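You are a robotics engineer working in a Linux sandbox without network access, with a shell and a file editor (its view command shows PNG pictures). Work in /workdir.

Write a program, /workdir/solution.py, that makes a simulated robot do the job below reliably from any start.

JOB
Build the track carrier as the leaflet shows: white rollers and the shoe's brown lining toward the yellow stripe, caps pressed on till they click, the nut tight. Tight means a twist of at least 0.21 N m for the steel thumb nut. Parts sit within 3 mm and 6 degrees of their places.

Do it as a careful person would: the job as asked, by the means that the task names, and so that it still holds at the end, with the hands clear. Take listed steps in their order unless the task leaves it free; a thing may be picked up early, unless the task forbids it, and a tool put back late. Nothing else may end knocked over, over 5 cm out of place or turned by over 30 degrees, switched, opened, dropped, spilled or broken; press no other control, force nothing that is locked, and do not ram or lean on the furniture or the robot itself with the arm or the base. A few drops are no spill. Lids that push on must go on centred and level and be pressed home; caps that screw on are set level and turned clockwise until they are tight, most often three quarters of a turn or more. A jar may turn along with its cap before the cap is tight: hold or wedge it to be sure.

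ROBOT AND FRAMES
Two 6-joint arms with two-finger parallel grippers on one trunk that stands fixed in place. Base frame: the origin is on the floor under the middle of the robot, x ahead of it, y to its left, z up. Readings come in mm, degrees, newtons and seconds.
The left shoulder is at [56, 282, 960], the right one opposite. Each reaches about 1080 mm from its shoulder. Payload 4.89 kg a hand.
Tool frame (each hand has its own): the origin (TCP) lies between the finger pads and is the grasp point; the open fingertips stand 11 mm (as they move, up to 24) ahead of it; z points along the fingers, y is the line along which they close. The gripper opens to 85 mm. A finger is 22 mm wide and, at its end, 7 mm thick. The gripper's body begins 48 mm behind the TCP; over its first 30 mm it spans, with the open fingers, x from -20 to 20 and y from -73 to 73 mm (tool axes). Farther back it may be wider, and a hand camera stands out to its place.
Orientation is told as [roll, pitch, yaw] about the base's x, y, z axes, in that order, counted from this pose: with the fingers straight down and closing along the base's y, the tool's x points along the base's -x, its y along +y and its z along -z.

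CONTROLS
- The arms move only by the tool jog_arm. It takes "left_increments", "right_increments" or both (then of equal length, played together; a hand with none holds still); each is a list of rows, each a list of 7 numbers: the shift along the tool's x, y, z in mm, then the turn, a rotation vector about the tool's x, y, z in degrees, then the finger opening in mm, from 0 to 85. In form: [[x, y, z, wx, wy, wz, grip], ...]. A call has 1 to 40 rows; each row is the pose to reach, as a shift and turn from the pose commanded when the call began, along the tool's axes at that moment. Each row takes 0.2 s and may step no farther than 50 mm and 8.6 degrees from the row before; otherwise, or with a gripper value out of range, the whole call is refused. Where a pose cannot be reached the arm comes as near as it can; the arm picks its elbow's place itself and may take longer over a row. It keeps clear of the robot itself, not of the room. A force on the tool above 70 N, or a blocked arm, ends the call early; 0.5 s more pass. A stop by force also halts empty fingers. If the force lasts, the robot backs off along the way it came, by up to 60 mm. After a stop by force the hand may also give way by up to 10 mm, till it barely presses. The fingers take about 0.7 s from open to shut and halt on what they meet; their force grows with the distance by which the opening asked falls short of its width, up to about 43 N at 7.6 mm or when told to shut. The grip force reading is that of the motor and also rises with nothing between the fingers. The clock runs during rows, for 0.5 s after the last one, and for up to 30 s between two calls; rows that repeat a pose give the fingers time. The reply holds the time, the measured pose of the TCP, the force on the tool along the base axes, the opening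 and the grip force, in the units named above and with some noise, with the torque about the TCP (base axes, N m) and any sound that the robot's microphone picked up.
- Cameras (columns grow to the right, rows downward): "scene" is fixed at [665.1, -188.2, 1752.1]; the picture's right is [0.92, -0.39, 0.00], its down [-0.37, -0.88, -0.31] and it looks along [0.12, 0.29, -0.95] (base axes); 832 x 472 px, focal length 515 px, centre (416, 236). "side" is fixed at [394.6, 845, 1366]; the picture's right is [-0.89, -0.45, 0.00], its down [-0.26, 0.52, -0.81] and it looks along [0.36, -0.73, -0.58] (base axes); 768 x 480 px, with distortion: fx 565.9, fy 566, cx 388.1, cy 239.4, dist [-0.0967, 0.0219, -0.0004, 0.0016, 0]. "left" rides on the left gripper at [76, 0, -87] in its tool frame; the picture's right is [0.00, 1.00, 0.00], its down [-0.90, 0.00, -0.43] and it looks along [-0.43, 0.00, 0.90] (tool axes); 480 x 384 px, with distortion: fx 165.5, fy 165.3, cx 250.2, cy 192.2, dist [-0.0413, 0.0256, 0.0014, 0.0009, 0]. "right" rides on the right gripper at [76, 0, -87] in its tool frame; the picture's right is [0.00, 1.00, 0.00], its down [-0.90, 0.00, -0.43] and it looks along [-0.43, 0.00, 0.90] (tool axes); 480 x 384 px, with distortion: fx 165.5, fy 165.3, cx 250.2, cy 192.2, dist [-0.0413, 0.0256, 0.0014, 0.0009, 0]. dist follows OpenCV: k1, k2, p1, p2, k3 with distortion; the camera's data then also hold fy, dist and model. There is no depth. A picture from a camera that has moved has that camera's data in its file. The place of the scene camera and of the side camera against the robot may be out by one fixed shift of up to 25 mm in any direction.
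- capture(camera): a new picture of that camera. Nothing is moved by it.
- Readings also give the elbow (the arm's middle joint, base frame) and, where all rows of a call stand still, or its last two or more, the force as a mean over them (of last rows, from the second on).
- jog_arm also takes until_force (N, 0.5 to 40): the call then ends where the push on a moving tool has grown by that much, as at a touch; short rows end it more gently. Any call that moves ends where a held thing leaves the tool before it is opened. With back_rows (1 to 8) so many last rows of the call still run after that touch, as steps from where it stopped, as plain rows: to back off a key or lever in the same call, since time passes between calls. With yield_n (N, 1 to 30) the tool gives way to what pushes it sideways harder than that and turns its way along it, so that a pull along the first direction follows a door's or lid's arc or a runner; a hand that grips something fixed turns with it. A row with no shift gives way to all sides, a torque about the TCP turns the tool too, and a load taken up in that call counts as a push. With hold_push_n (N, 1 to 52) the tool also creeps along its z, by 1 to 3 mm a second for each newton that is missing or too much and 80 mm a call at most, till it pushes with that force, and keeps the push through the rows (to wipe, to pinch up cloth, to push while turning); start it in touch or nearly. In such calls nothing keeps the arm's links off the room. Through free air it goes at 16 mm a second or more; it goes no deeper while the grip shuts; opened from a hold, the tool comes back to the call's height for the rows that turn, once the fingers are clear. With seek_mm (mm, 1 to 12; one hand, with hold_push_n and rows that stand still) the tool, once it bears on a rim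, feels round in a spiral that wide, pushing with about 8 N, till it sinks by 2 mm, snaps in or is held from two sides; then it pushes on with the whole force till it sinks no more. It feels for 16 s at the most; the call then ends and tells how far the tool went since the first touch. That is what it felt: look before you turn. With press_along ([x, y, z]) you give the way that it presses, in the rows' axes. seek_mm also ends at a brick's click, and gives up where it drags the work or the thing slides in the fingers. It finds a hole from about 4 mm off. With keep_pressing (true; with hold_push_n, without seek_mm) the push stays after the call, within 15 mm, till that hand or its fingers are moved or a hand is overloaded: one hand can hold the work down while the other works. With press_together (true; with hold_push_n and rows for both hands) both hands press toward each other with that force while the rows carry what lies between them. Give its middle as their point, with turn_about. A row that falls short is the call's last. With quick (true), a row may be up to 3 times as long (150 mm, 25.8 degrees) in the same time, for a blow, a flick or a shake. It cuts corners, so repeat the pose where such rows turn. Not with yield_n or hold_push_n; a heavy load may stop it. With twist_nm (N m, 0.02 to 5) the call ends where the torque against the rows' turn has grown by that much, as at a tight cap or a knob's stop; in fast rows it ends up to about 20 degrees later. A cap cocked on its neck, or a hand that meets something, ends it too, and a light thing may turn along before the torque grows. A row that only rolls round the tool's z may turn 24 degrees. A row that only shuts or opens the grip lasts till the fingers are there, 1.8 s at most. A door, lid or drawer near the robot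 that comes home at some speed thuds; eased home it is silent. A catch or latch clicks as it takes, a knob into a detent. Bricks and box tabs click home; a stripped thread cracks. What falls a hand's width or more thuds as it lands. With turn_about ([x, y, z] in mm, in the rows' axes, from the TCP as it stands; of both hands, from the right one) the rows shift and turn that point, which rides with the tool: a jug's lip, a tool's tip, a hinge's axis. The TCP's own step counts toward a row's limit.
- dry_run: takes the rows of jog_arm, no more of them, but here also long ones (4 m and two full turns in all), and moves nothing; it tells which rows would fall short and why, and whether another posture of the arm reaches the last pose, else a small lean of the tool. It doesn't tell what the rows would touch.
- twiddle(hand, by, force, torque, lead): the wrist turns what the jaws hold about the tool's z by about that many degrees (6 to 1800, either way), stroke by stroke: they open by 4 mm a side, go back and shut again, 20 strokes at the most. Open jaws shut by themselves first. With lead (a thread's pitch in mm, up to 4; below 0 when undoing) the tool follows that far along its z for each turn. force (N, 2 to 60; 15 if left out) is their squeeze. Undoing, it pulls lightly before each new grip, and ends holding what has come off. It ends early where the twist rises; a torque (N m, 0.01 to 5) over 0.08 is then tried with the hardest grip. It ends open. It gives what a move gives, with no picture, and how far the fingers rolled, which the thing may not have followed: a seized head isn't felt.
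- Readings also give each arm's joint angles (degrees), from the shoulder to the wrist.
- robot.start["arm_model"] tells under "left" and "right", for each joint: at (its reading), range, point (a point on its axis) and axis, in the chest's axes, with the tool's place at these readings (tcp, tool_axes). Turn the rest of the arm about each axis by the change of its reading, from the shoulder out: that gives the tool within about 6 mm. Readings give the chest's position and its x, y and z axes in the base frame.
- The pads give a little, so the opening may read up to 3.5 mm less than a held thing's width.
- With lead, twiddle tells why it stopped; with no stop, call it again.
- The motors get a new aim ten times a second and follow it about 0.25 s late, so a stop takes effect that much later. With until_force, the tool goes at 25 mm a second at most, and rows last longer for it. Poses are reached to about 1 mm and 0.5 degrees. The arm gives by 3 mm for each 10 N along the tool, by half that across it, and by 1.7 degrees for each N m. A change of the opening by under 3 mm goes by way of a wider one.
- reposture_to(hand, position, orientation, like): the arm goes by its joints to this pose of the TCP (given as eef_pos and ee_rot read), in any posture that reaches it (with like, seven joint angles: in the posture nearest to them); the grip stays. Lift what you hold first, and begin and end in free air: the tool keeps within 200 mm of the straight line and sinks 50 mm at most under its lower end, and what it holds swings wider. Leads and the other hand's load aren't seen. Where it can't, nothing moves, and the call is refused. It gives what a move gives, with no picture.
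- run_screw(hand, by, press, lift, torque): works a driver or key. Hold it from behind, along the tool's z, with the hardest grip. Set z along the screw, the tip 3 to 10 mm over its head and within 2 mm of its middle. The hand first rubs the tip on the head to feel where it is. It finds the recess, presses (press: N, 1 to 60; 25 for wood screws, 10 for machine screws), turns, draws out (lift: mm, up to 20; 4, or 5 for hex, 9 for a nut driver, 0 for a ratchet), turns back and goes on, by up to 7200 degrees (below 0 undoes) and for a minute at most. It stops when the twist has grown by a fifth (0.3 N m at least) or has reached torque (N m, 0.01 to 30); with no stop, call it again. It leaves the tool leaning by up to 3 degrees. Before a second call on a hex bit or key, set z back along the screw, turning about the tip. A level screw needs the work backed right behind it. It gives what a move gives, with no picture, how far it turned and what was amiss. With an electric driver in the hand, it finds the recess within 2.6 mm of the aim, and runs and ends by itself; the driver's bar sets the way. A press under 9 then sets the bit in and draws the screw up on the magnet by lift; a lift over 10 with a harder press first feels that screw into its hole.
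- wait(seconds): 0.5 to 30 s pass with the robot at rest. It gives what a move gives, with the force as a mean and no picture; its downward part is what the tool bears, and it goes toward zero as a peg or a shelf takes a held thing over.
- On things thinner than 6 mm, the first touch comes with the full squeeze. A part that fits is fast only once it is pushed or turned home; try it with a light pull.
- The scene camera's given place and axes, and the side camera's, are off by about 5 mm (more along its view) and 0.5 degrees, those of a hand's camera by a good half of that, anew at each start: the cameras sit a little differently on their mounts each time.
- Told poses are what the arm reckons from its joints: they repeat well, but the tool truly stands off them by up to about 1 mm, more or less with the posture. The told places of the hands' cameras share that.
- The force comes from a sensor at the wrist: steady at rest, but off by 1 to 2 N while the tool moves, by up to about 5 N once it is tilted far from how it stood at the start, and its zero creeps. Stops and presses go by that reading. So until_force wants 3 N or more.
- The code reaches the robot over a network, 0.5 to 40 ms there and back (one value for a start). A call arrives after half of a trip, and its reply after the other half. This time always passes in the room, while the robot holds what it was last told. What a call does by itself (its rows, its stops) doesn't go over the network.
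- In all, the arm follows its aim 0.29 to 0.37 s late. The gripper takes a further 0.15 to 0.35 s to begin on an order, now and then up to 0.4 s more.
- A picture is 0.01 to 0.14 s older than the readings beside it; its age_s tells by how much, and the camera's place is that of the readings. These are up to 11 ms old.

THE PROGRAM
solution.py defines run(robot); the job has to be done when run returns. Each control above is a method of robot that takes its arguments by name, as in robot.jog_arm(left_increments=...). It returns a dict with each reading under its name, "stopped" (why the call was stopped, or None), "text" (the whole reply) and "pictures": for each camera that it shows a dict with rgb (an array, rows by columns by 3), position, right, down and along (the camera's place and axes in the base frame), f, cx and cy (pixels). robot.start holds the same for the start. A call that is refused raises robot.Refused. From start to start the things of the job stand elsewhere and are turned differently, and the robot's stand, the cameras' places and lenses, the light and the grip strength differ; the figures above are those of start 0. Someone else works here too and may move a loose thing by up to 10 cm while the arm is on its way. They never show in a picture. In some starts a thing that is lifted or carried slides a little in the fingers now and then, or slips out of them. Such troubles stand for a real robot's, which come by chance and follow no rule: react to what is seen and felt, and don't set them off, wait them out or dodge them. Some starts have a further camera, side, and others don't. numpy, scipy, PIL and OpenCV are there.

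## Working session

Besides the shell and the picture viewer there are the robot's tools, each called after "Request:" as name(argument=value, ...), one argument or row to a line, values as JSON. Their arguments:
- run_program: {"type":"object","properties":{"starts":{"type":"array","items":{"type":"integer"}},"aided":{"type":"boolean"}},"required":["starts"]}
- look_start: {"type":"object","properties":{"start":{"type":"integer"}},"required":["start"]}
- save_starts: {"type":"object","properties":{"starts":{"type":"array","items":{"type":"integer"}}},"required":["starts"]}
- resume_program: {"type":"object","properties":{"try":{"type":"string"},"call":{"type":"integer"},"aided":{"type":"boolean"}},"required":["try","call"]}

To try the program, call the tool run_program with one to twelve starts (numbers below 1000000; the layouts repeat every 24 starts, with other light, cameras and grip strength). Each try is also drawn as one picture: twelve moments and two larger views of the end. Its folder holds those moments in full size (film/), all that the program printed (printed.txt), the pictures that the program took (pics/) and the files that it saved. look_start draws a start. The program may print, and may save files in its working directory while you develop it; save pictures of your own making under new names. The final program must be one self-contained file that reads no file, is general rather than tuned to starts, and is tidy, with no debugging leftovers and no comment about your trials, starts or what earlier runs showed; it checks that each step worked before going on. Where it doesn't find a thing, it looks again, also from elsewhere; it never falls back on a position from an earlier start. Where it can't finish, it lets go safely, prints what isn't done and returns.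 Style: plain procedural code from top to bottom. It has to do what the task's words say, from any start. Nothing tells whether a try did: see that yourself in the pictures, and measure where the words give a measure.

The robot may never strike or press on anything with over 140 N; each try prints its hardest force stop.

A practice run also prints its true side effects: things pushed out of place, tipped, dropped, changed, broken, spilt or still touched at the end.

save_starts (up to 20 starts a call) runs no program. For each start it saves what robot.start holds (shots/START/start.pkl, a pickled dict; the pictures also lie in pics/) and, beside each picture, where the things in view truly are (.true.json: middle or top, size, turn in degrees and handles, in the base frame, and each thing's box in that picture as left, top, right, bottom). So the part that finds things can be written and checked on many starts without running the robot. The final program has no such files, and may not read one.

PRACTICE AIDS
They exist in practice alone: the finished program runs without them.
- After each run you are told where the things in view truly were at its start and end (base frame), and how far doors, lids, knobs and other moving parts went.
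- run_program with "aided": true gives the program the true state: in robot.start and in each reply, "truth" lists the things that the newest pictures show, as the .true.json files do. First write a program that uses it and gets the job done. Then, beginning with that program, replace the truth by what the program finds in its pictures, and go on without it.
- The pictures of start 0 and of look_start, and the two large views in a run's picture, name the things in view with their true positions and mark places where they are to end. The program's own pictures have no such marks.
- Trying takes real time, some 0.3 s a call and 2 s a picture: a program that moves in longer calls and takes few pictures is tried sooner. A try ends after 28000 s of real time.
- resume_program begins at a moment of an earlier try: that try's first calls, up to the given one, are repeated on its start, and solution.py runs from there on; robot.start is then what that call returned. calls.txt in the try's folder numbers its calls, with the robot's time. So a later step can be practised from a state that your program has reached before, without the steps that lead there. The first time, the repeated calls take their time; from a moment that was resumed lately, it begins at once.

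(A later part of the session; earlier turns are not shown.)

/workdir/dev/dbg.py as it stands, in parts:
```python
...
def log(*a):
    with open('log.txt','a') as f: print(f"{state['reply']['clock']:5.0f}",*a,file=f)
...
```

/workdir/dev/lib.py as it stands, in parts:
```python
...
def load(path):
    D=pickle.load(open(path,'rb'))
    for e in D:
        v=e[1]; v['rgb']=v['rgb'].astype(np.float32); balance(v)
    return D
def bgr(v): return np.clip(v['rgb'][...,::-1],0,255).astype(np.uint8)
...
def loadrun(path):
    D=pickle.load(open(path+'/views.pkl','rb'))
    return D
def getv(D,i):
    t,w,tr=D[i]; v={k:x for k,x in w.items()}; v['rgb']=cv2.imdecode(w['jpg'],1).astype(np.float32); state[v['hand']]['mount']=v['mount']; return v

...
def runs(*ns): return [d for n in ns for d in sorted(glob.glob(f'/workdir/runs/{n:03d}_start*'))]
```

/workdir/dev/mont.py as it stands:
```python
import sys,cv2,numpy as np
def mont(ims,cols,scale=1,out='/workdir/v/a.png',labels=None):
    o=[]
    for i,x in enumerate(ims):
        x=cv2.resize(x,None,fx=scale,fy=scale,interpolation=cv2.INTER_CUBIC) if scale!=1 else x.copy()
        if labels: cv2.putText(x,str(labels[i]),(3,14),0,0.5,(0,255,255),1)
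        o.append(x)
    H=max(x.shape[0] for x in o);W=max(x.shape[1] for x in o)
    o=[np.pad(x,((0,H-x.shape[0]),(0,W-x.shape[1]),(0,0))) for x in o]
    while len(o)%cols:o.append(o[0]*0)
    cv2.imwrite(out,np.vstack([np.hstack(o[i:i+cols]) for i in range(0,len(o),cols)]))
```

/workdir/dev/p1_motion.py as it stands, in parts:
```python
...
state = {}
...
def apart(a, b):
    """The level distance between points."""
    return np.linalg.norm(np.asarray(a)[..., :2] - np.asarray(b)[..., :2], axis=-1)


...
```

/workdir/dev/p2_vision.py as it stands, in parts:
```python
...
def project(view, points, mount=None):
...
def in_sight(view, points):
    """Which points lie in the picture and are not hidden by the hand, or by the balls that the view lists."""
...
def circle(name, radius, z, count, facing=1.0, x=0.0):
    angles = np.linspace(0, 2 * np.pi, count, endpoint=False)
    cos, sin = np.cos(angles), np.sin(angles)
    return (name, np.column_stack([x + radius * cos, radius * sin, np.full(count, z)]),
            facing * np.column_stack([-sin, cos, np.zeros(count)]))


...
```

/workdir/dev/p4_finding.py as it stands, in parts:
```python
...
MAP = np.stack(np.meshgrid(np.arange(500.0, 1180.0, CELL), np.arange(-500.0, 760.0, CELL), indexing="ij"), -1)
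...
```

Request:
run_program(
  starts=[348,349,350,351,352,353,354,355,356,357],
  aided=true,
)

```text
start 348: the program ran to its end; ended at 897 s after 531 calls; force stops 0; side effects: none; picture: runs/025_start348/film.png
truly, at the start (base frame, mm): carrier deck middle [832.0, 122.0, 773.0], turned 92.0 degrees; grooved steel roller middle [695.0, 135.0, 748.0], turned 75.0 degrees; grooved steel roller middle [913.0, 483.0, 748.0], turned -44.0 degrees; white roller middle [598.0, 129.0, 748.0], turned -17.0 degrees; white roller middle [690.0, 468.0, 748.0], turned 25.0 degrees; green spring middle [628.0, 207.0, 752.0], turned -123.0 degrees; green spring middle [816.0, -266.0, 760.0], turned 46.0 degrees; belt shoe middle [694.0, 40.0, 747.0], turned 97.0 degrees; red axle cap middle [623.0, -114.0, 747.0], turned 31.0 degrees; red axle cap middle [821.0, -45.0, 747.0], turned 176.0 degrees; red axle cap middle [871.0, -139.0, 747.0], turned -75.0 degrees; red axle cap middle [830.0, -116.0, 755.0], turned -1.0 degrees; steel thumb nut middle [689.0, -137.0, 755.0], turned -102.0 degrees; kit board middle [756.0, -178.0, 744.0], turned -97.0 degrees; kit board middle [775.0, 340.0, 744.0], turned -90.0 degrees
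truly, at the end (base frame, mm): carrier deck middle [823.0, 120.0, 773.0], turned 88.0 degrees; grooved steel roller middle [792.0, 201.0, 765.0], turned 79.0 degrees; grooved steel roller middle [786.0, 41.0, 765.0], turned -50.0 degrees; white roller middle [854.0, 39.0, 765.0], turned 3.0 degrees; white roller middle [860.0, 198.0, 765.0], turned 11.0 degrees; green spring middle [825.0, 155.0, 766.0], turned -141.0 degrees; green spring middle [822.0, 83.0, 766.0], turned 41.0 degrees; belt shoe middle [689.0, 199.0, 756.0], turned 164.0 degrees; red axle cap middle [792.0, 201.0, 781.0], turned 56.0 degrees; red axle cap middle [860.0, 199.0, 781.0], turned -159.0 degrees; red axle cap middle [854.0, 39.0, 781.0], turned -68.0 degrees; red axle cap middle [786.0, 41.0, 781.0], turned 2.0 degrees; steel thumb nut middle [689.0, -137.0, 755.0], turned -102.0 degrees; kit board middle [775.0, 340.0, 744.0], turned -90.0 degrees; blue sensor carton middle [695.0, -790.0, 749.0], turned -6.0 degrees; yellow bracket carton middle [800.0, -790.0, 749.0], turned 7.0 degrees
Not done: shoe at (0.0, 0.0)
Not done: nut at (0.0, 0.0)
done 10

start 349: the program ran to its end; ended at 600 s after 409 calls; force stops 0; side effects: none; picture: runs/025_start349/film.png
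truly, at the start (base frame, mm): carrier deck middle [744.0, 49.0, 773.0], turned 91.0 degrees; grooved steel roller middle [703.0, 227.0, 748.0], turned -156.0 degrees; grooved steel roller middle [612.0, 356.0, 748.0], turned 113.0 degrees; white roller middle [910.0, 168.0, 748.0], turned 113.0 degrees; white roller middle [865.0, 399.0, 756.0], turned 119.0 degrees; green spring middle [864.0, 109.0, 752.0], turned -77.0 degrees; green spring middle [851.0, -150.0, 760.0], turned 40.0 degrees; belt shoe middle [625.0, 170.0, 747.0], turned -98.0 degrees; red axle cap middle [628.0, -183.0, 747.0], turned 122.0 degrees; red axle cap middle [900.0, -214.0, 747.0], turned 108.0 degrees; red axle cap middle [602.0, -62.0, 747.0], turned 177.0 degrees; red axle cap middle [813.0, -188.0, 755.0], turned 25.0 degrees; steel thumb nut middle [786.0, -107.0, 755.0], turned -76.0 degrees; kit board middle [818.0, 351.0, 744.0], turned -89.0 degrees; kit board middle [775.0, -160.0, 744.0], turned -90.0 degrees
truly, at the end (base frame, mm): carrier deck middle [745.0, 49.0, 773.0], turned 91.0 degrees; grooved steel roller middle [713.0, -32.0, 765.0], turned -164.0 degrees; grooved steel roller middle [709.0, 128.0, 765.0], turned 104.0 degrees; white roller middle [781.0, -30.0, 765.0], turned 110.0 degrees; white roller middle [777.0, 129.0, 765.0], turned 111.0 degrees; green spring middle [864.0, 109.0, 752.0], turned -77.0 degrees; green spring middle [851.0, -150.0, 760.0], turned 40.0 degrees; belt shoe middle [625.0, 170.0, 747.0], turned -98.0 degrees; red axle cap middle [780.0, -30.0, 781.0], turned 136.0 degrees; red axle cap middle [709.0, 128.0, 781.0], turned 152.0 degrees; red axle cap middle [706.0, -515.0, 747.0], turned -90.0 degrees; red axle cap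 middle [712.0, -32.0, 781.0], turned 44.0 degrees; steel thumb nut middle [786.0, -107.0, 755.0], turned -76.0 degrees; kit board middle [818.0, 351.0, 744.0], turned -89.0 degrees; blue sensor carton middle [695.0, -790.0, 749.0], turned -6.0 degrees; yellow bracket carton middle [800.0, -790.0, 749.0], turned 7.0 degrees
Not done: cap at (80.0, -34.0)
Not done: spring at (-35.0, 0.0)
Not done: spring at (35.0, 0.0)
Not done: shoe at (0.0, 0.0)
Not done: nut at (0.0, 0.0)
done 7

start 350: the program ran to its end; ended at 1018 s after 668 calls; force stops 0; side effects: none; picture: runs/025_start350/film.png
truly, at the start (base frame, mm): carrier deck middle [772.0, 158.0, 773.0], turned -98.0 degrees; grooved steel roller middle [911.0, 427.0, 748.0], turned 87.0 degrees; grooved steel roller middle [630.0, 275.0, 748.0], turned -112.0 degrees; white roller middle [912.0, 331.0, 748.0], turned -134.0 degrees; white roller middle [735.0, 319.0, 748.0], turned 36.0 degrees; green spring middle [647.0, -147.0, 752.0], turned 42.0 degrees; green spring middle [660.0, -30.0, 752.0], turned 130.0 degrees; belt shoe middle [922.0, 144.0, 747.0], turned 101.0 degrees; red axle cap middle [606.0, -3.0, 747.0], turned 52.0 degrees; red axle cap middle [650.0, 155.0, 747.0], turned 134.0 degrees; red axle cap middle [900.0, 11.0, 747.0], turned -11.0 degrees; red axle cap middle [750.0, -202.0, 747.0], turned -113.0 degrees; steel thumb nut middle [828.0, -201.0, 747.0], turned 158.0 degrees; kit board middle [775.0, -60.0, 744.0], turned -90.0 degrees; kit board middle [775.0, 440.0, 744.0], turned -90.0 degrees
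truly, at the end (base frame, mm): carrier deck middle [773.0, 159.0, 773.0], turned -98.0 degrees; grooved steel roller middle [795.0, 75.0, 765.0], turned 73.0 degrees; grooved steel roller middle [819.0, 234.0, 765.0], turned -103.0 degrees; white roller middle [728.0, 85.0, 765.0], turned -145.0 degrees; white roller middle [751.0, 243.0, 765.0], turned 43.0 degrees; green spring middle [779.0, 195.0, 766.0], turned 129.0 degrees; green spring middle [769.0, 124.0, 766.0], turned 97.0 degrees; belt shoe middle [710.0, 641.0, 756.0], turned 2.0 degrees; red axle cap middle [728.0, 85.0, 781.0], turned 62.0 degrees; red axle cap middle [751.0, 243.0, 781.0], turned 143.0 degrees; red axle cap middle [795.0, 75.0, 781.0], turned 14.0 degrees; red axle cap middle [818.0, 234.0, 781.0], turned -47.0 degrees; steel thumb nut middle [828.0, -201.0, 747.0], turned 158.0 degrees; kit board middle [775.0, 440.0, 744.0], turned -90.0 degrees; blue sensor carton middle [695.0, -690.0, 749.0], turned -6.0 degrees; yellow bracket carton middle [800.0, -690.0, 749.0], turned 7.0 degrees
truly, parts that move: brown mailer left inner wall turns from 90 (shut) to 0 (open) degrees: 0 at the start, 0 to 0 on the way, 0 at the end
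Not done: shoe at (0.0, 0.0)
Not done: nut at (0.0, 0.0)
done 10

start 351: the program ran to its end; ended at 1782 s after 1001 calls; force stops 0; side effects: none; picture: runs/025_start351/film.png
truly, at the start (base frame, mm): carrier deck middle [793.0, 134.0, 773.0], turned -90.0 degrees; grooved steel roller middle [704.0, 313.0, 754.0], turned -118.0 degrees; grooved steel roller middle [892.0, 173.0, 748.0], turned 170.0 degrees; white roller middle [633.0, 292.0, 748.0], turned -144.0 degrees; white roller middle [892.0, 249.0, 748.0], turned 50.0 degrees; green spring middle [684.0, 235.0, 752.0], turned -14.0 degrees; green spring middle [898.0, -157.0, 752.0], turned 143.0 degrees; belt shoe middle [689.0, 80.0, 747.0], turned -90.0 degrees; red axle cap middle [891.0, 63.0, 747.0], turned 19.0 degrees; red axle cap middle [851.0, -94.0, 755.0], turned -34.0 degrees; red axle cap middle [694.0, -253.0, 747.0], turned -175.0 degrees; red axle cap middle [667.0, -82.0, 747.0], turned -86.0 degrees; steel thumb nut middle [775.0, -30.0, 755.0], turned 135.0 degrees; kit board middle [781.0, -94.0, 744.0], turned -100.0 degrees
truly, at the end (base frame, mm): carrier deck middle [771.0, 153.0, 773.0], turned -90.0 degrees; grooved steel roller middle [806.0, 73.0, 765.0], turned 101.0 degrees; grooved steel roller middle [805.0, 233.0, 765.0], turned -174.0 degrees; white roller middle [738.0, 73.0, 765.0], turned -166.0 degrees; white roller middle [737.0, 233.0, 765.0], turned 60.0 degrees; green spring middle [772.0, 117.0, 766.0], turned -70.0 degrees; green spring middle [771.0, 188.0, 766.0], turned 117.0 degrees; belt shoe middle [769.0, 153.0, 785.0], turned 90.0 degrees; red axle cap middle [737.0, 233.0, 781.0], turned 66.0 degrees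; red axle cap middle [805.0, 233.0, 781.0], turned -13.0 degrees; red axle cap middle [806.0, 73.0, 781.0], turned -115.0 degrees; red axle cap middle [738.0, 73.0, 781.0], turned 19.0 degrees; steel thumb nut middle [630.0, 141.0, 754.0], turned 70.0 degrees; kit board middle [787.0, 362.0, 744.0], turned -82.0 degrees; blue sensor carton middle [695.0, -740.0, 749.0], turned -6.0 degrees; yellow bracket carton middle [800.0, -740.0, 749.0], turned 7.0 degrees
Not done: nut at (0.0, 0.0)
done 11

start 352: the program ran to its end; ended at 942 s after 583 calls; force stops 0; side effects: none; picture: runs/025_start352/film.png
truly, at the start (base frame, mm): carrier deck middle [847.0, 73.0, 773.0], turned 115.0 degrees; grooved steel roller middle [676.0, 182.0, 748.0], turned -94.0 degrees; grooved steel roller middle [659.0, 262.0, 748.0], turned -164.0 degrees; white roller middle [700.0, 98.0, 748.0], turned 175.0 degrees; white roller middle [823.0, 476.0, 748.0], turned -139.0 degrees; green spring middle [985.0, -144.0, 752.0], turned 26.0 degrees; green spring middle [840.0, -135.0, 760.0], turned -100.0 degrees; belt shoe middle [645.0, -26.0, 747.0], turned -175.0 degrees; red axle cap middle [619.0, 43.0, 747.0], turned 119.0 degrees; red axle cap middle [610.0, -122.0, 747.0], turned 161.0 degrees; red axle cap middle [940.0, -182.0, 747.0], turned -126.0 degrees; red axle cap middle [810.0, -86.0, 755.0], turned 87.0 degrees; steel thumb nut middle [657.0, -189.0, 747.0], turned -106.0 degrees; kit board middle [775.0, 340.0, 744.0], turned -90.0 degrees; kit board middle [775.0, -160.0, 744.0], turned -90.0 degrees
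truly, at the end (base frame, mm): carrier deck middle [833.0, 71.0, 773.0], turned 106.0 degrees; grooved steel roller middle [823.0, -15.0, 765.0], turned -113.0 degrees; grooved steel roller middle [777.0, 139.0, 765.0], turned 164.0 degrees; white roller middle [888.0, 5.0, 765.0], turned -160.0 degrees; white roller middle [843.0, 158.0, 765.0], turned -158.0 degrees; green spring middle [843.0, 37.0, 766.0], turned 29.0 degrees; green spring middle [823.0, 106.0, 766.0], turned -165.0 degrees; belt shoe middle [662.0, 150.0, 756.0], turned -20.0 degrees; red axle cap middle [843.0, 158.0, 781.0], turned 124.0 degrees; red axle cap middle [888.0, 4.0, 781.0], turned 173.0 degrees; red axle cap middle [777.0, 139.0, 781.0], turned -101.0 degrees; red axle cap middle [823.0, -15.0, 781.0], turned 83.0 degrees; steel thumb nut middle [657.0, -189.0, 747.0], turned -106.0 degrees; kit board middle [775.0, 340.0, 744.0], turned -90.0 degrees; blue sensor carton middle [695.0, -790.0, 749.0], turned -6.0 degrees; yellow bracket carton middle [800.0, -790.0, 749.0], turned 7.0 degrees
Not done: shoe at (0.0, 0.0)
Not done: nut at (0.0, 0.0)
done 10

start 353: the program ran to its end; ended at 823 s after 510 calls; force stops 0; side effects: none; picture: runs/025_start353/film.png
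truly, at the start (base frame, mm): carrier deck middle [811.0, 163.0, 773.0], turned 94.0 degrees; grooved steel roller middle [670.0, 363.0, 756.0], turned 163.0 degrees; grooved steel roller middle [680.0, 263.0, 748.0], turned 124.0 degrees; white roller middle [878.0, 431.0, 748.0], turned 153.0 degrees; white roller middle [654.0, 185.0, 748.0], turned 88.0 degrees; green spring middle [666.0, -175.0, 752.0], turned 91.0 degrees; green spring middle [758.0, -184.0, 752.0], turned 32.0 degrees; belt shoe middle [628.0, 58.0, 747.0], turned -103.0 degrees; red axle cap middle [634.0, -39.0, 747.0], turned -56.0 degrees; red axle cap middle [744.0, -78.0, 755.0], turned -176.0 degrees; red axle cap middle [616.0, -96.0, 747.0], turned 143.0 degrees; red axle cap middle [818.0, -12.0, 755.0], turned -149.0 degrees; steel thumb nut middle [916.0, -115.0, 747.0], turned 23.0 degrees; kit board middle [716.0, 382.0, 744.0], turned -96.0 degrees; kit board middle [775.0, -60.0, 744.0], turned -90.0 degrees
truly, at the end (base frame, mm): carrier deck middle [810.0, 162.0, 773.0], turned 96.0 degrees; grooved steel roller middle [768.0, 239.0, 765.0], turned -164.0 degrees; grooved steel roller middle [784.0, 79.0, 765.0], turned 172.0 degrees; white roller middle [836.0, 246.0, 765.0], turned 151.0 degrees; white roller middle [852.0, 86.0, 765.0], turned 98.0 degrees; green spring middle [806.0, 198.0, 766.0], turned 86.0 degrees; green spring middle [814.0, 127.0, 766.0], turned 6.0 degrees; belt shoe middle [668.0, 244.0, 756.0], turned 168.0 degrees; red axle cap middle [836.0, 245.0, 781.0], turned -28.0 degrees; red axle cap middle [768.0, 239.0, 781.0], turned -149.0 degrees; red axle cap middle [852.0, 86.0, 781.0], turned 163.0 degrees; red axle cap middle [784.0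, 79.0, 781.0], turned -143.0 degrees; steel thumb nut middle [916.0, -115.0, 747.0], turned 23.0 degrees; kit board middle [716.0, 383.0, 744.0], turned -96.0 degrees; blue sensor carton middle [695.0, -690.0, 749.0], turned -6.0 degrees; yellow bracket carton middle [800.0, -690.0, 749.0], turned 7.0 degrees
truly, parts that move: brown mailer left inner wall turns from 90 (shut) to 0 (open) degrees: 0 at the start, 0 to 0 on the way, 0 at the end
Not done: shoe at (0.0, 0.0)
Not done: nut at (0.0, 0.0)
done 10

start 354: the program ran to its end; ended at 1218 s after 780 calls; force stops 0; side effects: none; picture: runs/025_start354/film.png
truly, at the start (base frame, mm): carrier deck middle [786.0, 131.0, 773.0], turned -92.0 degrees; grooved steel roller middle [633.0, 286.0, 748.0], turned 37.0 degrees; grooved steel roller middle [898.0, 221.0, 748.0], turned 112.0 degrees; white roller middle [900.0, 143.0, 748.0], turned -59.0 degrees; white roller middle [642.0, 419.0, 748.0], turned -90.0 degrees; green spring middle [875.0, -221.0, 760.0], turned -171.0 degrees; green spring middle [619.0, -1.0, 752.0], turned -169.0 degrees; belt shoe middle [626.0, 94.0, 747.0], turned -91.0 degrees; red axle cap middle [677.0, 96.0, 747.0], turned -84.0 degrees; red axle cap middle [928.0, 22.0, 747.0], turned -140.0 degrees; red axle cap middle [857.0, -127.0, 755.0], turned -151.0 degrees; red axle cap middle [771.0, -296.0, 747.0], turned -87.0 degrees; steel thumb nut middle [667.0, 194.0, 747.0], turned 68.0 degrees; kit board middle [843.0, -154.0, 744.0], turned -71.0 degrees; kit board middle [775.0, 390.0, 744.0], turned -90.0 degrees
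truly, at the end (base frame, mm): carrier deck middle [787.0, 131.0, 773.0], turned -92.0 degrees; grooved steel roller middle [825.0, 210.0, 765.0], turned 110.0 degrees; grooved steel roller middle [817.0, 50.0, 765.0], turned 75.0 degrees; white roller middle [756.0, 213.0, 765.0], turned -55.0 degrees; white roller middle [749.0, 53.0, 765.0], turned -109.0 degrees; green spring middle [788.0, 167.0, 766.0], turned -75.0 degrees; green spring middle [786.0, 96.0, 766.0], turned 167.0 degrees; belt shoe middle [661.0, -90.0, 756.0], turned -14.0 degrees; red axle cap middle [749.0, 53.0, 781.0], turned -109.0 degrees; red axle cap middle [756.0, 213.0, 781.0], turned -105.0 degrees; red axle cap middle [824.0, 210.0, 781.0], turned -119.0 degrees; red axle cap middle [817.0, 50.0, 781.0], turned -55.0 degrees; steel thumb nut middle [667.0, 194.0, 747.0], turned 68.0 degrees; kit board middle [775.0, 390.0, 744.0], turned -90.0 degrees; blue sensor carton middle [695.0, -740.0, 749.0], turned -6.0 degrees; yellow bracket carton middle [800.0, -740.0, 749.0], turned 7.0 degrees
Not done: shoe at (0.0, 0.0)
Not done: nut at (0.0, 0.0)
done 10

start 355: the program ran to its end; ended at 1880 s after 961 calls; force stops 0; side effects: cb nut on the floor; picture: runs/025_start355/film.png
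truly, at the start (base frame, mm): carrier deck middle [888.0, 80.0, 773.0], turned 32.0 degrees; grooved steel roller middle [809.0, 338.0, 756.0], turned 180.0 degrees; grooved steel roller middle [939.0, 387.0, 748.0], turned -32.0 degrees; white roller middle [875.0, 433.0, 748.0], turned 173.0 degrees; white roller middle [910.0, 272.0, 748.0], turned -177.0 degrees; green spring middle [940.0, -215.0, 748.0], turned -92.0 degrees; green spring middle [887.0, -206.0, 760.0], turned 89.0 degrees; belt shoe middle [690.0, 170.0, 747.0], turned 27.0 degrees; red axle cap middle [996.0, -212.0, 747.0], turned 36.0 degrees; red axle cap middle [642.0, -88.0, 747.0], turned -1.0 degrees; red axle cap middle [724.0, -3.0, 747.0], turned -96.0 degrees; red axle cap middle [980.0, -80.0, 747.0], turned 148.0 degrees; steel thumb nut middle [792.0, -69.0, 755.0], turned -156.0 degrees; kit board middle [835.0, -140.0, 744.0], turned -90.0 degrees; kit board middle [746.0, 324.0, 744.0], turned -91.0 degrees
truly, at the end (base frame, mm): carrier deck middle [895.0, 83.0, 773.0], turned 32.0 degrees; grooved steel roller middle [946.0, 154.0, 765.0], turned 177.0 degrees; grooved steel roller middle [809.0, 70.0, 765.0], turned -57.0 degrees; white roller middle [845.0, 12.0, 765.0], turned 155.0 degrees; white roller middle [981.0, 96.0, 765.0], turned -164.0 degrees; green spring middle [865.0, 64.0, 766.0], turned 60.0 degrees; green spring middle [926.0, 101.0, 766.0], turned 132.0 degrees; belt shoe middle [897.0, 81.0, 785.0], turned 32.0 degrees; red axle cap middle [809.0, 70.0, 781.0], turned 74.0 degrees; red axle cap middle [845.0, 12.0, 781.0], turned 12.0 degrees; red axle cap middle [981.0, 96.0, 781.0], turned -84.0 degrees; red axle cap middle [946.0, 154.0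, 781.0], turned 178.0 degrees; steel thumb nut middle [679.0, 941.0, 7.0], turned 48.0 degrees; kit board middle [746.0, 324.0, 744.0], turned -91.0 degrees; blue sensor carton middle [745.0, -790.0, 749.0], turned -6.0 degrees; yellow bracket carton middle [850.0, -790.0, 749.0], turned 7.0 degrees
Not done: nut at (0.0, 0.0)
done 11

start 356: the program ran to its end; ended at 661 s after 452 calls; force stops 0; side effects: none; picture: runs/025_start356/film.png
truly, at the start (base frame, mm): carrier deck middle [875.0, 146.0, 773.0], turned -120.0 degrees; grooved steel roller middle [679.0, 348.0, 748.0], turned 45.0 degrees; grooved steel roller middle [638.0, 533.0, 748.0], turned 51.0 degrees; white roller middle [647.0, 281.0, 748.0], turned 25.0 degrees; white roller middle [855.0, 449.0, 756.0], turned 149.0 degrees; green spring middle [754.0, -152.0, 752.0], turned 18.0 degrees; green spring middle [853.0, -198.0, 760.0], turned 93.0 degrees; belt shoe middle [667.0, 168.0, 747.0], turned -126.0 degrees; red axle cap middle [576.0, 12.0, 747.0], turned -79.0 degrees; red axle cap middle [738.0, -214.0, 747.0], turned -65.0 degrees; red axle cap middle [618.0, -102.0, 747.0], turned 11.0 degrees; red axle cap middle [734.0, -22.0, 747.0], turned 85.0 degrees; steel thumb nut middle [646.0, 57.0, 747.0], turned 79.0 degrees; kit board middle [856.0, 377.0, 744.0], turned -86.0 degrees
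truly, at the end (base frame, mm): carrier deck middle [876.0, 146.0, 773.0], turned -120.0 degrees; grooved steel roller middle [865.0, 60.0, 765.0], turned 48.0 degrees; grooved steel roller middle [945.0, 198.0, 765.0], turned 46.0 degrees; white roller middle [887.0, 233.0, 765.0], turned 34.0 degrees; white roller middle [806.0, 95.0, 765.0], turned 124.0 degrees; green spring middle [894.0, 177.0, 766.0], turned 67.0 degrees; green spring middle [858.0, 115.0, 766.0], turned 159.0 degrees; belt shoe middle [874.0, 148.0, 785.0], turned -121.0 degrees; red axle cap middle [887.0, 233.0, 781.0], turned -89.0 degrees; red axle cap middle [945.0, 198.0, 781.0], turned -12.0 degrees; red axle cap middle [865.0, 60.0, 781.0], turned 54.0 degrees; red axle cap middle [806.0, 95.0, 781.0], turned 94.0 degrees; steel thumb nut middle [876.0, 146.0, 806.0], turned 106.0 degrees; blue sensor carton middle [695.0, -740.0, 749.0], turned -6.0 degrees; kit board middle [856.0, 377.0, 744.0], turned -86.0 degrees; yellow bracket carton middle [800.0, -740.0, 749.0], turned 7.0 degrees
done 12

start 357: the program ran to its end; ended at 2021 s after 986 calls; force stops 0; side effects: none; picture: runs/025_start357/film.png
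truly, at the start (base frame, mm): carrier deck middle [910.0, 218.0, 773.0], turned -67.0 degrees; grooved steel roller middle [623.0, 462.0, 748.0], turned 178.0 degrees; grooved steel roller middle [977.0, 410.0, 748.0], turned 150.0 degrees; white roller middle [737.0, 274.0, 748.0], turned 179.0 degrees; white roller middle [762.0, 519.0, 756.0], turned -169.0 degrees; green spring middle [603.0, -25.0, 752.0], turned 83.0 degrees; green spring middle [774.0, -183.0, 752.0], turned 72.0 degrees; belt shoe middle [682.0, 279.0, 747.0], turned -88.0 degrees; red axle cap middle [897.0, 37.0, 747.0], turned -27.0 degrees; red axle cap middle [599.0, 318.0, 747.0], turned -74.0 degrees; red axle cap middle [721.0, 132.0, 747.0], turned 28.0 degrees; red axle cap middle [641.0, 17.0, 747.0], turned 32.0 degrees; steel thumb nut middle [646.0, 74.0, 747.0], turned 33.0 degrees; kit board middle [752.0, 452.0, 744.0], turned -90.0 degrees; kit board middle [775.0, -60.0, 744.0], turned -90.0 degrees
truly, at the end (base frame, mm): carrier deck middle [914.0, 222.0, 773.0], turned -67.0 degrees; grooved steel roller middle [976.0, 161.0, 765.0], turned 175.0 degrees; grooved steel roller middle [914.0, 309.0, 765.0], turned 143.0 degrees; white roller middle [851.0, 283.0, 765.0], turned -169.0 degrees; white roller middle [913.0, 135.0, 765.0], turned 161.0 degrees; green spring middle [928.0, 189.0, 766.0], turned 80.0 degrees; green spring middle [899.0, 255.0, 766.0], turned 46.0 degrees; belt shoe middle [912.0, 221.0, 785.0], turned 113.0 degrees; red axle cap middle [851.0, 283.0, 781.0], turned 23.0 degrees; red axle cap middle [913.0, 135.0, 781.0], turned -89.0 degrees; red axle cap middle [976.0, 161.0, 781.0], turned 35.0 degrees; red axle cap middle [914.0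, 309.0, 781.0], turned 57.0 degrees; steel thumb nut middle [914.0, 222.0, 806.0], turned 14.0 degrees; kit board middle [752.0, 452.0, 744.0], turned -90.0 degrees; blue sensor carton middle [695.0, -690.0, 749.0], turned -6.0 degrees; yellow bracket carton middle [800.0, -690.0, 749.0], turned 7.0 degrees
truly, parts that move: brown mailer left inner wall turns from 90 (shut) to 0 (open) degrees: 0 at the start, 0 to 0 on the way, 0 at the end
done 12
```

```bash
cd /workdir/runs; for s in 348 353; do echo == $s; sed -n '/FORCED DROP/,$p' 025_start$s/log.txt | cut -c1-165 | head -34; done
```

```text
== 348
  458   FORCED DROP (17, 21)
  461   LOST ON THE WAY
  496 SURVEY True [830.6 122.4 754.2  92.2] nu0.89 wh0.70 sp0.69 sh0.68 wh0.67 nu0.57 nu0.46 nu0.37 nu0.31 wh0.31 wh0.30
  504   seen shoe [808.4 139.4 776.4] tilt 65 m 0.64 sup 1 # 100 l ('T', array([-1.6,  1.4, -1.6]), 64) 
  504   seen shoe [808.4 139.4 776.4] tilt 65 m 0.64 sup 1 # 100 l ('T', array([-1.6,  1.4, -1.6]), 64) 
  504   seen shoe [808.4 139.4 776.4] tilt 65 m 0.64 sup 2 # 100 l ('T', array([-1.6,  1.4, -1.6]), 64) 
  504   plan MOVE l [-91.3 -56. ] -> -20 -47 [657.5 132.5 740. ] off [ 1.  -0.8 16. ] h 15.1 cost 29
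  537   PUSHED OVER
  547   seen shoe [667.5 154.1 754. ] tilt 90 m 0.62 sup 1 # 103 l ('T', array([-0.5,  0.1, -2. ]), 90) 
  547   plan MOVE l [-19.7   0. ] -> -26 0 [655.  60. 740.] off [ 0. -0. 11.] h 13.7 cost 2
  567   PUSHED OVER
  576   seen shoe [665.3  80.3 754. ] tilt 90 m 0.57 sup 1 # 106 l ('T', array([ 0.3,  0.3, -2. ]), 90) 
  576   plan MOVE l [-25.8   0. ] -> -16 0 [685. 175. 740.] off [ 0. -0. 11.] h 13.7 cost 2
  595   PUSHED OVER
  604   seen shoe [692.  196.9 754. ] tilt 90 m 0.61 sup 1 # 109 l ('T', array([ 0. , -0.1, -2. ]), 90) 
  604   plan MOVE l [-15.4   0. ] -> -26 0 [655.   62.5 740. ] off [ 0. -0. 11.] h 13.7 cost 2
  624   PUSHED OVER
  634   seen shoe [664.8  82.5 754. ] tilt 90 m 0.6 sup 2 # 112 l ('T', array([-0.2,  0.5, -2. ]), 90) 
  634   plan MOVE l [-25.4   0. ] -> -16 0 [682.5 177.5 740. ] off [ 0. -0. 11.] h 13.7 cost 2
  655   PUSHED OVER
  664   seen shoe [689.6 199.8 754. ] tilt 90 m 0.59 sup 2 # 115 l ('T', array([-0.4, -0.2, -2. ]), 90) 
  664   plan MOVE l [-15.6   0. ] -> -26 0 [655.   62.5 740. ] off [ 0. -0. 11.] h 13.7 cost 2
  685   PUSHED OVER
  694   seen shoe [664.9  83.  754. ] tilt 90 m 0.57 sup 1 # 118 l ('T', array([-0.1,  0. , -2. ]), 90) 
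  694   plan MOVE l [-25.6   0. ] -> -16 0 [682.5 177.5 740. ] off [ 0. -0. 11.] h 13.7 cost 2
  715   PUSHED OVER
  724   seen shoe [688.6 198.8 754. ] tilt 90 m 0.59 sup 1 # 121 l ('T', array([-0.4, -0.2, -2. ]), 90) 
  724   plan MOVE l [-15.6   0. ] -> -26 0 [655.   62.5 740. ] off [ 0. -0. 11.] h 13.7 cost 2
  744   PUSHED OVER
  753   seen shoe [664.9  83.1 754. ] tilt 90 m 0.56 sup 1 # 124 l ('T', array([-0.1,  0.1, -2. ]), 90) 
  753   plan MOVE l [-25.6   0. ] -> -16 0 [682.5 177.5 740. ] off [ 0. -0. 11.] h 13.7 cost 2
  773   PUSHED OVER
  782   seen shoe [689.5 199.1 754. ] tilt 90 m 0.6 sup 1 # 127 l ('T', array([-0.5,  0.1, -2. ]), 90) 
  782   plan MOVE l [-15.5   0. ] -> -26 0 [655.   62.5 740. ] off [ 0. -0. 11.] h 13.7 cost 2
== 353
  407   FORCED DROP (74, 2)
  410   LOST ON THE WAY
  444 SURVEY True [810.1 162.1 754.2  94.3] nu0.95 sp0.31 sp0.91 sh0.84 nu0.40 nu0.32
  452   seen shoe [802.8 241.7 778.9] tilt 34 m 0.48 sup 1 # 97 l ('T', array([-2.2, -0.3,  0.9]), 36) 
  452   seen shoe [802.8 241.7 778.9] tilt 34 m 0.48 sup 1 # 97 l ('T', array([-2.2, -0.3,  0.9]), 36) 
  452   plan MOVE l [-29.4  16. ] -> -17 11 [657.5 170.  740. ] off [ 0.  -1.5 11.7] h 15.0 cost 31
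  474   PUSHED OVER
  483   seen shoe [670.7 191.5 758. ] tilt 90 m 0.64 sup 1 # 100 l ('T', array([-0.3,  0.5,  2. ]), 90) 
  483   plan MOVE l [-17.1   0. ] -> -23 0 [655.   97.5 740. ] off [ 0. -0.  7.] h 17.7 cost 2
  502   PUSHED OVER
  511   seen shoe [663.3 118.7 758. ] tilt 90 m 0.61 sup 1 # 103 l ('T', array([-0.7,  0.7,  2. ]), 90) 
  511   plan MOVE l [-22.9   0. ] -> -12 0 [660.  222.5 740. ] off [ 0. -0.  7.] h 17.7 cost 2
  531   PUSHED OVER
  540   seen shoe [665.4 244.7 758. ] tilt 90 m 0.66 sup 1 # 106 l ('T', array([-0.6,  0.7,  2. ]), 90) 
  540   plan MOVE l [-11.5   0. ] -> -23 0 [657.5  97.5 740. ] off [ 0. -0.  7.] h 17.7 cost 2
  560   PUSHED OVER
  569   seen shoe [666.6 118.3 758. ] tilt 90 m 0.65 sup 1 # 109 l ('T', array([-0.4,  0.3,  2. ]), 90) 
  569   plan MOVE l [-22.6   0. ] -> -12 0 [662.5 222.5 740. ] off [ 0. -0.  7.] h 17.7 cost 3
  588   PUSHED OVER
  597   seen shoe [666.8 243.3 758. ] tilt 90 m 0.63 sup 1 # 112 l ('T', array([-0.2,  0.3,  2. ]), 90) 
  597   plan MOVE l [-11.9   0. ] -> -23 0 [657.5  97.5 740. ] off [ 0. -0.  7.] h 17.7 cost 2
  617   PUSHED OVER
  626   seen shoe [666.6 118.3 758. ] tilt 90 m 0.63 sup 1 # 115 l ('T', array([-0.4,  0.3,  2. ]), 90) 
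  626   plan MOVE l [-22.7   0. ] -> -12 0 [662.5 222.5 740. ] off [ 0. -0.  7.] h 17.7 cost 3
  646   PUSHED OVER
  655   seen shoe [668.1 244.7 758. ] tilt 90 m 0.66 sup 1 # 118 l ('T', array([0.1, 0.7, 2. ]), 90) 
  655   plan MOVE l [-11.8   0. ] -> -23 0 [657.5 100.  740. ] off [ 0. -0.  7.] h 17.7 cost 2
  675   PUSHED OVER
  684   seen shoe [666.6 120.4 758. ] tilt 90 m 0.63 sup 1 # 121 l ('T', array([-0.4,  0.4,  2. ]), 90) 
  684   plan MOVE l [-22.4   0. ] -> -12 0 [655. 225. 740.] off [ 0. -0.  7.] h 17.7 cost 3
  703   PUSHED OVER
  712   seen shoe [659.8 247.3 758. ] tilt 90 m 0.66 sup 1 # 124 l ('T', array([-0.2,  0.3,  2. ]), 90) 
  712   plan MOVE l [-11.6   0. ] -> -23 0 [657.5  97.5 740. ] off [ 0. -0.  7.] h 17.7 cost 3
  732   PUSHED OVER
```

```bash
cd /workdir/runs; echo == 349; sed -n '/STEP cap (80.0, -34/,$p' 025_start349/log.txt | cut -c1-150 | head -14; python3 ../dev/sm.py 025 349 12 | cut -c1-140;  for s in 351 355; do echo == $s; sed -n '/STEP nut/,$p' 025_start$s/log.txt | sed -n '/FORCED DROP/,$p' | grep -v "seen nut.* m 0.[012]" | cut -c1-150 | head -30; done
```

```text
== 349
  338 STEP cap (80.0, -34.0)
  346   seen cap [600.7 -62.2 747. ] tilt 0 m 0.71 sup 1 # 66 l ('T', array([-1.3, -0.2,  0. ]), 0) 
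  346   plan mount l [-37.1   0. ] -> -18 0  off [ 0.   0.  19.2] h 7.0 cost 0
  358      ! ['move'] stopped in row 8 (left hand): the held thing left the tool; the commanded pose is now the measured one heard: thud
  358   LINE UP FAILED 0.0
  361   LOST ON THE WAY
  396 SURVEY True [743.4  45.8 754.2  91.4] sp0.98 sp0.96 sp0.89 nu0.78 nu0.74 sh0.71 wh0.39
  430 SURVEY True [743.4  48.1 754.2  91.2] sp0.97 sh0.96 sp0.95 nu0.84 nu0.33
  464 SURVEY True [743.7  48.3 754.2  91.2] sp0.98 sp0.97 sh0.92 nu0.83 nu0.67 nu0.32
  473   seen cap [685.2 159.  747. ] tilt 0 m 0.05 sup 2 # 107 l ('T', array([-23.8,  31. , -34. ]), 0) 
  473   seen cap [721.6 107.5 761.2] tilt 180 m 0.06 sup 2 # 107 l ('T', array([ 12.6, -20.5, -19.8]), 0) [0.0, 0.23]
  473   seen cap [702.9 132.9 781.3] tilt 90 m 0.21 sup 3 # 107 l ('T', array([-6.1,  4.9,  0.3]), 0) [-0.03, 0.3]
  473   seen cap [702.9 132.9 781.3] tilt 90 m 0.21 sup 3 # 107 l ('T', array([-6.1,  4.9,  0.3]), 0) [-0.03, 0.3]
  473   REJECTED cap [710.  132.5 748. ] 0.23 # 107
== 025_start349 600 END done 7 pics 149 real 789 cpu 45
   253 cap(80,34) MOVE r [-1.2 0. ] -> 24 0 [622.5 52.5 740. ] c 6
   358 cap(80,-34) ! ['move'] stopped in row 8 (left hand): the held thing left the tool; the commanded pose is now the measured one heard: 
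   358 cap(80,-34) LINE UP FAILED 0.0
   361 cap(80,-34) LOST ON THE WAY
   396 cap(80,-34) SURVEY True 
   430 cap(80,-34) SURVEY True 
   464 cap(80,-34) SURVEY True 
   473 cap(80,-34) REJECTED cap [710. 132.5 748. ] 0.23 # 107 | tilt 90 m 0.21 sup 3 # 107 l ('T', array([-6.1, 4.9, 0.3]), 
   484 cap(80,-34) REJECTED cap [712.5 -40. 748. ] 0.16 # 110 | tilt 0 m 0.16 sup 2 # 110 l ('T', array([ 7.8, 21.4, -19.8])
   493 cap(80,-34) REJECTED cap [785. -22.5 748. ] 0.16 # 113 | tilt 90 m 0.12 sup 2 # 113 l ('T', array([ 0.9, -9.2, 0.3]),
   529 cap(80,-34) SURVEY True 
   538 cap(80,-34) REJECTED cap [712.5 127.5 748. ] 0.22 # 128 | tilt 0 m 0.16 sup 3 # 128 l ('T', array([-1. , 4.3, -1. ]), 
   549 cap(80,-34) REJECTED cap [717.5 -42.5 748. ] 0.17 # 131 | tilt 0 m 0.19 sup 3 # 131 l ('T', array([ 0.8, 4.3, -1. ]), 
   ...
== 351
 1205   FORCED DROP (61, -55)
 1208   LOST ON THE WAY
 1242 SURVEY True [773.2 153.6 754.2 -89.5] nu0.81 sh0.53 sp0.44 nu0.36 nu0.31
 1252   seen nut [656.4  78.8 747. ] tilt 180 m 0.48 sup 1 # 244 l ('T', array([ 1.4, -0.2,  0. ]), 180) 
 1252   plan MOVE l [-72.5 -56. ] -> -19 32 [632.5 145.  740. ] off [-6.   0.  21.5] h 14.2 cost 22
 1281   seen nut [630.9 140.6 754. ] tilt 90 m 0.33 sup 1 # 247 l ('T', array([ 0.9, -0.4,  0. ]), 90) 
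 1281   REJECTED nut [632.5 145.  748. ] 1.1 # 247
 1292   SEARCHED None [([630.0, 141.0, 754.0], 90)] # 250
 1326   seen nut [804.2 178.6 806.2] tilt 90 m 0.3 sup 2 # 253 l ('T', array([174.2,  37.6,  52.2]), 90) 
 1326   REJECTED nut [817.5 190.  748. ] 0.31 # 253
 1337   REJECTED nut [820.  117.5 748. ] 0.29 # 256
 1346   REJECTED nut [1072.5  600.   748. ] 0.36 # 259
 1353   REJECTED nut [827.5 732.5 748. ] 0.27 # 262
 1362   REJECTED nut [847.5 445.  748. ] 0.26 # 265
 1374   SEARCHED None [([630.0, 141.0, 754.0], 90)] # 268
 1408   seen nut [748.6 160.2 806.2] tilt 90 m 0.34 sup 3 # 271 l ('T', array([118.6,  19.2,  52.2]), 90) 
 1408   REJECTED nut [710.  122.5 748. ] 0.22 # 271
 1420   REJECTED nut [710. 185. 748.] 0.18 # 274
 1430   REJECTED nut [787.5 725.  748. ] 0.24 # 277
 1438   REJECTED nut [862.5 305.  748. ] 0.21 # 280
 1444   REJECTED nut [1090.   367.5  748. ] 0.21 # 283
 1451   REJECTED nut [702.5 422.5 748. ] 0.21 # 286
 1463   SEARCHED None [([630.0, 141.0, 754.0], 90)] # 289
 1463   plan MOVE l [-126.5  -56. ] -> -13 32 [635. 210. 740.] off [ 2.5  0.  21.6] h 7.7 cost 40
 1506   PICK FAILED [(0.0, '', 0), (46.7, '', 0), (46.7, -0.3, 0)] [-0.7 -1.1] 0.11 # 291
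 1517   REJECTED nut [748.6 160.2 806.2] 1.1 # 292
 1530   SEARCHED None [([630.0, 141.0, 754.0], 90)] # 295
 1569   SEARCHED None [([630.0, 141.0, 754.0], 90)] # 298
 1605   REJECTED nut [702.5 347.5 748. ] 0.2 # 301
 1613   REJECTED nut [745.  717.5 748. ] 0.2 # 304
== 355
  757   FORCED DROP (-51, 25)
  760   LOST ON THE WAY
  793 SURVEY True [889.7  80.5 754.2  32. ] nu0.34
  806   SEARCHED None [([679.0, 941.0, 7.0], 180)] # 154
  864 SURVEY True [889.8  79.5 754.2  31.8] nu0.43 nu0.34
  874   REJECTED nut [972.5 127.5 748. ] 0.43 # 169
  884   REJECTED nut [917.5  55.  748. ] 0.34 # 172
  898   SEARCHED None [([679.0, 941.0, 7.0], 180)] # 175
  957 SURVEY True [890.8  80.4 754.2  31.9] nu0.36
  965   REJECTED nut [972.5 130.  748. ] 0.36 # 190
  974   REJECTED nut [882.5 127.5 748. ] 0.22 # 193
  984   seen nut [806.1  81.4 787. ] tilt 90 m 0.31 sup 3 # 196 l ('T', array([ 127.1, -859.6,  780. ]), 180) 
  984   REJECTED nut [850.  107.5 748. ] 0.19 # 196
  992   REJECTED nut [920.  25. 748.] 0.17 # 199
 1002   REJECTED nut [947.5 177.5 748. ] 0.16 # 202
 1011   REJECTED nut [815.  392.5 748. ] 0.23 # 205
 1023   SEARCHED None [([679.0, 941.0, 7.0], 180)] # 208
 1081 SURVEY True [890.   80.6 754.2  31.9] nu0.33
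 1089   REJECTED nut [972.5 130.  748. ] 0.33 # 223
 1099   REJECTED nut [825.   97.5 748. ] 0.26 # 226
 1109   REJECTED nut [820.  392.5 748. ] 0.24 # 229
 1115   REJECTED nut [907.5 677.5 748. ] 0.23 # 232
 1124   REJECTED nut [815. 250. 748.] 0.23 # 235
 1132   REJECTED nut [657.5 342.5 748. ] 0.22 # 238
 1144   SEARCHED None [([679.0, 941.0, 7.0], 180)] # 241
 1144   plan MOVE r [112.9  24. ] -> -30 -56 [680.   0. 740.] off [-6.5  0.  18. ] h 8.2 cost 37
 1186   PICK FAILED [(16.8, '', 0), (42.8, '', 0), (42.8, -0.6, 0)] [-0.9  1.3] 0.1 # 243
 1200   REJECTED nut [806.1  81.4 787. ] 1.1 # 244
 1213   SEARCHED None [([679.0, 941.0, 7.0], 180)] # 247
 1272 SURVEY True [896.   82.  754.2  31.3] ca0.48 nu0.34 sh0.30
```

```bash
cd /workdir/dev; cat > r6.py <<'E'
from lib import *
import re
n=0; R=runs(*range(10,26))
for d in R:
    try: L=open(d+'/log.txt').read().split('\n'); C=pickle.load(open(d+'/calls.pkl','rb'))
    except Exception: continue
    n+=1; kind=None
    for k,l in enumerate(L):
        m=re.match(r'\s*\d+ STEP (.*) \(',l)
        if m: kind=m.group(1)
        if 'LOST ON THE WAY' in l and not any('FORCED' in x for x in L[k-2:k]):
            t=float(l[:5]); cs=[c for c in C if c['t']<=t+1]
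            j=next((j for j in range(len(cs)-1,0,-1) if cs[j-1]['op']>10 and cs[j]['op']<9 and cs[j]['grip']==0),None)
            if j is None or t-cs[j]['t']>25: continue
            nxt=next((x for x in L[k:] if 'seen '+kind in x and float(re.search(r' m ([\d.-]+)',x).group(1))>.3),'')
            p=re.search(r'\[(.*?)\] tilt (\d+)',nxt)
            q=np.array(p.group(1).split(),float) if p else np.full(3,np.nan)
            print(d[-12:],kind[:6],cs[j]['h'][0],cs[j]['tag'][-3:-1],cs[j]['meas'][:3].round(),'next seen',q.round(),p and p.group(2),'dist',np.round(apart(q,cs[j]['meas'])))
print(n)
E
python3 r6.py | cut -c1-150 | tail -45
python3 - <<'E'
from lib import *
D=loadrun('/workdir/runs/025_start351'); ims=[];L=[]
c=np.array([630,141,754.])
state.update(covered=np.zeros(MAP.shape[:2],int),deck=None)
for i in list(range(247,250))+[j for j in range(250,len(D)) if 'survey' in D[j][0]][:24]:
    v=getv(D,i)
    if in_sight(v,c[None])[0]:
        p=project(v,c); ims.append(cv2.getRectSubPix(bgr(v),(50,50),(float(p[0]),float(p[1])))); L.append(i)
print(len(ims)); mont(ims[:12],6,4,labels=L)
E
```

```text
020_start123 cap l ['line_up', 'view_of'] [940. 156. 850.] next seen [913. 139. 761.] 0 dist 32.0
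020_start123 nut l ['fit_on', 'pick_up'] [810. 267. 850.] next seen [820. 254. 754.] 90 dist 17.0
021_start144 groove l ['fit_on', 'pick_up'] [827. 335. 849.] next seen [931. 387. 748.] 0 dist 117.0
021_start144 spring l ['line_up', 'view_of'] [815.  69. 852.] next seen [636. -78. 748.] 90 dist 232.0
021_start147 groove l ['fit_on', 'pick_up'] [696. 194. 849.] next seen [692. 194. 748.] 0 dist 3.0
021_start147 white  l ['fit_on', 'put_down'] [806. 562. 850.] next seen [813. 533. 748.] 0 dist 30.0
021_start147 cap r ['fit_on', 'pick_up'] [ 931. -219.  849.] next seen [ 926. -218.  747.] 0 dist 4.0
021_start147 cap r ['fit_on', 'put_down'] [732.  28. 781.] next seen [964. -31. 747.] 0 dist 239.0
021_start149 cap r ['fit_on', 'put_down'] [819. -51. 849.] next seen [ 943. -129.  747.] 0 dist 146.0
021_start163 white  l ['line_up', 'view_of'] [891.  80. 850.] next seen [904. 206. 748.] 0 dist 126.0
023_start270 cap l ['fit_on', 'put_down'] [638. -55. 849.] next seen [ 801. -274.  747.] 0 dist 273.0
023_start270 cap l ['fit_on', 'put_down'] [638.  -0. 850.] next seen [ 693. -140.  748.] 90 dist 150.0
023_start279 cap l ['fit_on', 'put_down'] [638. -54. 850.] next seen [891.  63. 747.] 0 dist 278.0
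023_start281 groove l ['line_up', 'view_of'] [676. 356. 851.] next seen [679. 262. 748.] 0 dist 94.0
024_start314 cap l ['line_up', 'view_of'] [803. 154. 851.] next seen [869. 155. 748.] 90 dist 66.0
024_start317 groove l ['line_up', 'view_of'] [888.  98. 849.] next seen [865. 173. 774.] 90 dist 79.0
024_start317 cap r ['fit_on', 'put_down'] [863. -94. 849.] next seen [1020. -192.  747.] 180 dist 185.0
024_start317 nut r ['fit_on', 'pick_up'] [ 874. -172.  850.] next seen [ 874. -171.  755.] 0 dist 1.0
024_start320 spring l ['fit_on', 'pick_up'] [686. -58. 850.] next seen [1024.  -49.  752.] 0 dist 338.0
024_start323 white  l ['line_up', 'view_of'] [829. 274. 849.] next seen [841. 432. 756.] 0 dist 158.0
024_start323 cap r ['fit_on', 'put_down'] [ 672. -165.  850.] next seen [904.  12. 747.] 0 dist 292.0
025_start349 cap l ['line_up', 'view_of'] [779.  31. 850.] next seen [782. -28. 781.] 90 dist 59.0
025_start351 groove l ['fit_on', 'pick_up'] [705. 314. 850.] next seen [625. 333. 748.] 0 dist 82.0
025_start351 cap l ['fit_on', 'put_down'] [633. -79. 851.] next seen [ 695. -253.  747.] 0 dist 185.0
025_start351 shoe l ['fit_on', 'put_down'] [711. 511. 792.] next seen [659. 522. 747.] 0 dist 54.0
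025_start351 shoe l ['line_up', 'view_of'] [778. 221. 850.] next seen [793. 341. 766.] 90 dist 121.0
025_start351 shoe l ['fit_on', 'put_down'] [721. 541. 796.] next seen [723. 540. 758.] 90 dist 3.0
025_start351 shoe l ['fit_on', 'pick_up'] [660. 611. 850.] next seen [654. 627. 747.] 0 dist 18.0
025_start355 shoe l ['line_up', 'view_of'] [709. 131. 850.] next seen [704. 130. 747.] 0 dist 5.0
025_start356 cap l ['fit_on', 'pick_up'] [ 619. -102.  850.] next seen [599. -97. 748.] 90 dist 20.0
91
3
```

View /workdir/v/a.png

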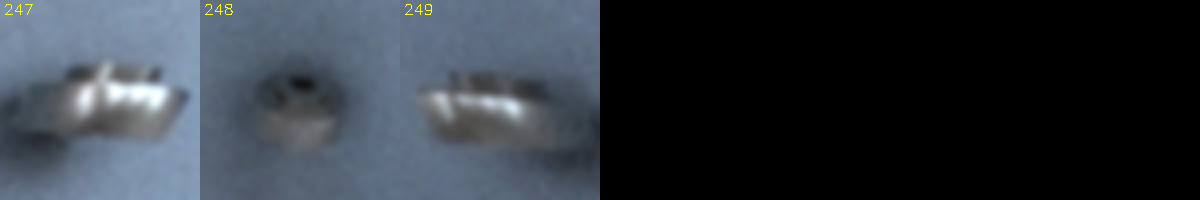

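```bash
cd /workdir/dev; python3 - <<'E'
from lib import *
ims=[];L=[]
for run,I in (('025_start349',(4,5,6)),('025_start350',(4,5,6))):
    D=loadrun('/workdir/runs/'+run)
    if '349' in run: I=[j for j in range(len(D)) if 'survey' in D[j][0]][24:27]
    for i in I:
        v=getv(D,i); im=bgr(v).copy()
        for y in (-500,-640):
            P=np.array([(x,y,740.) for x in range(560,1150,15)]); 
            for p in project(v,P): cv2.circle(im,tuple(p.astype(int).tolist()),1,(0,255,255),-1)
        ims.append(im); L.append(v['pose'].round())
mont(ims,3,labels=L)
E
```

```text
(no output)
```

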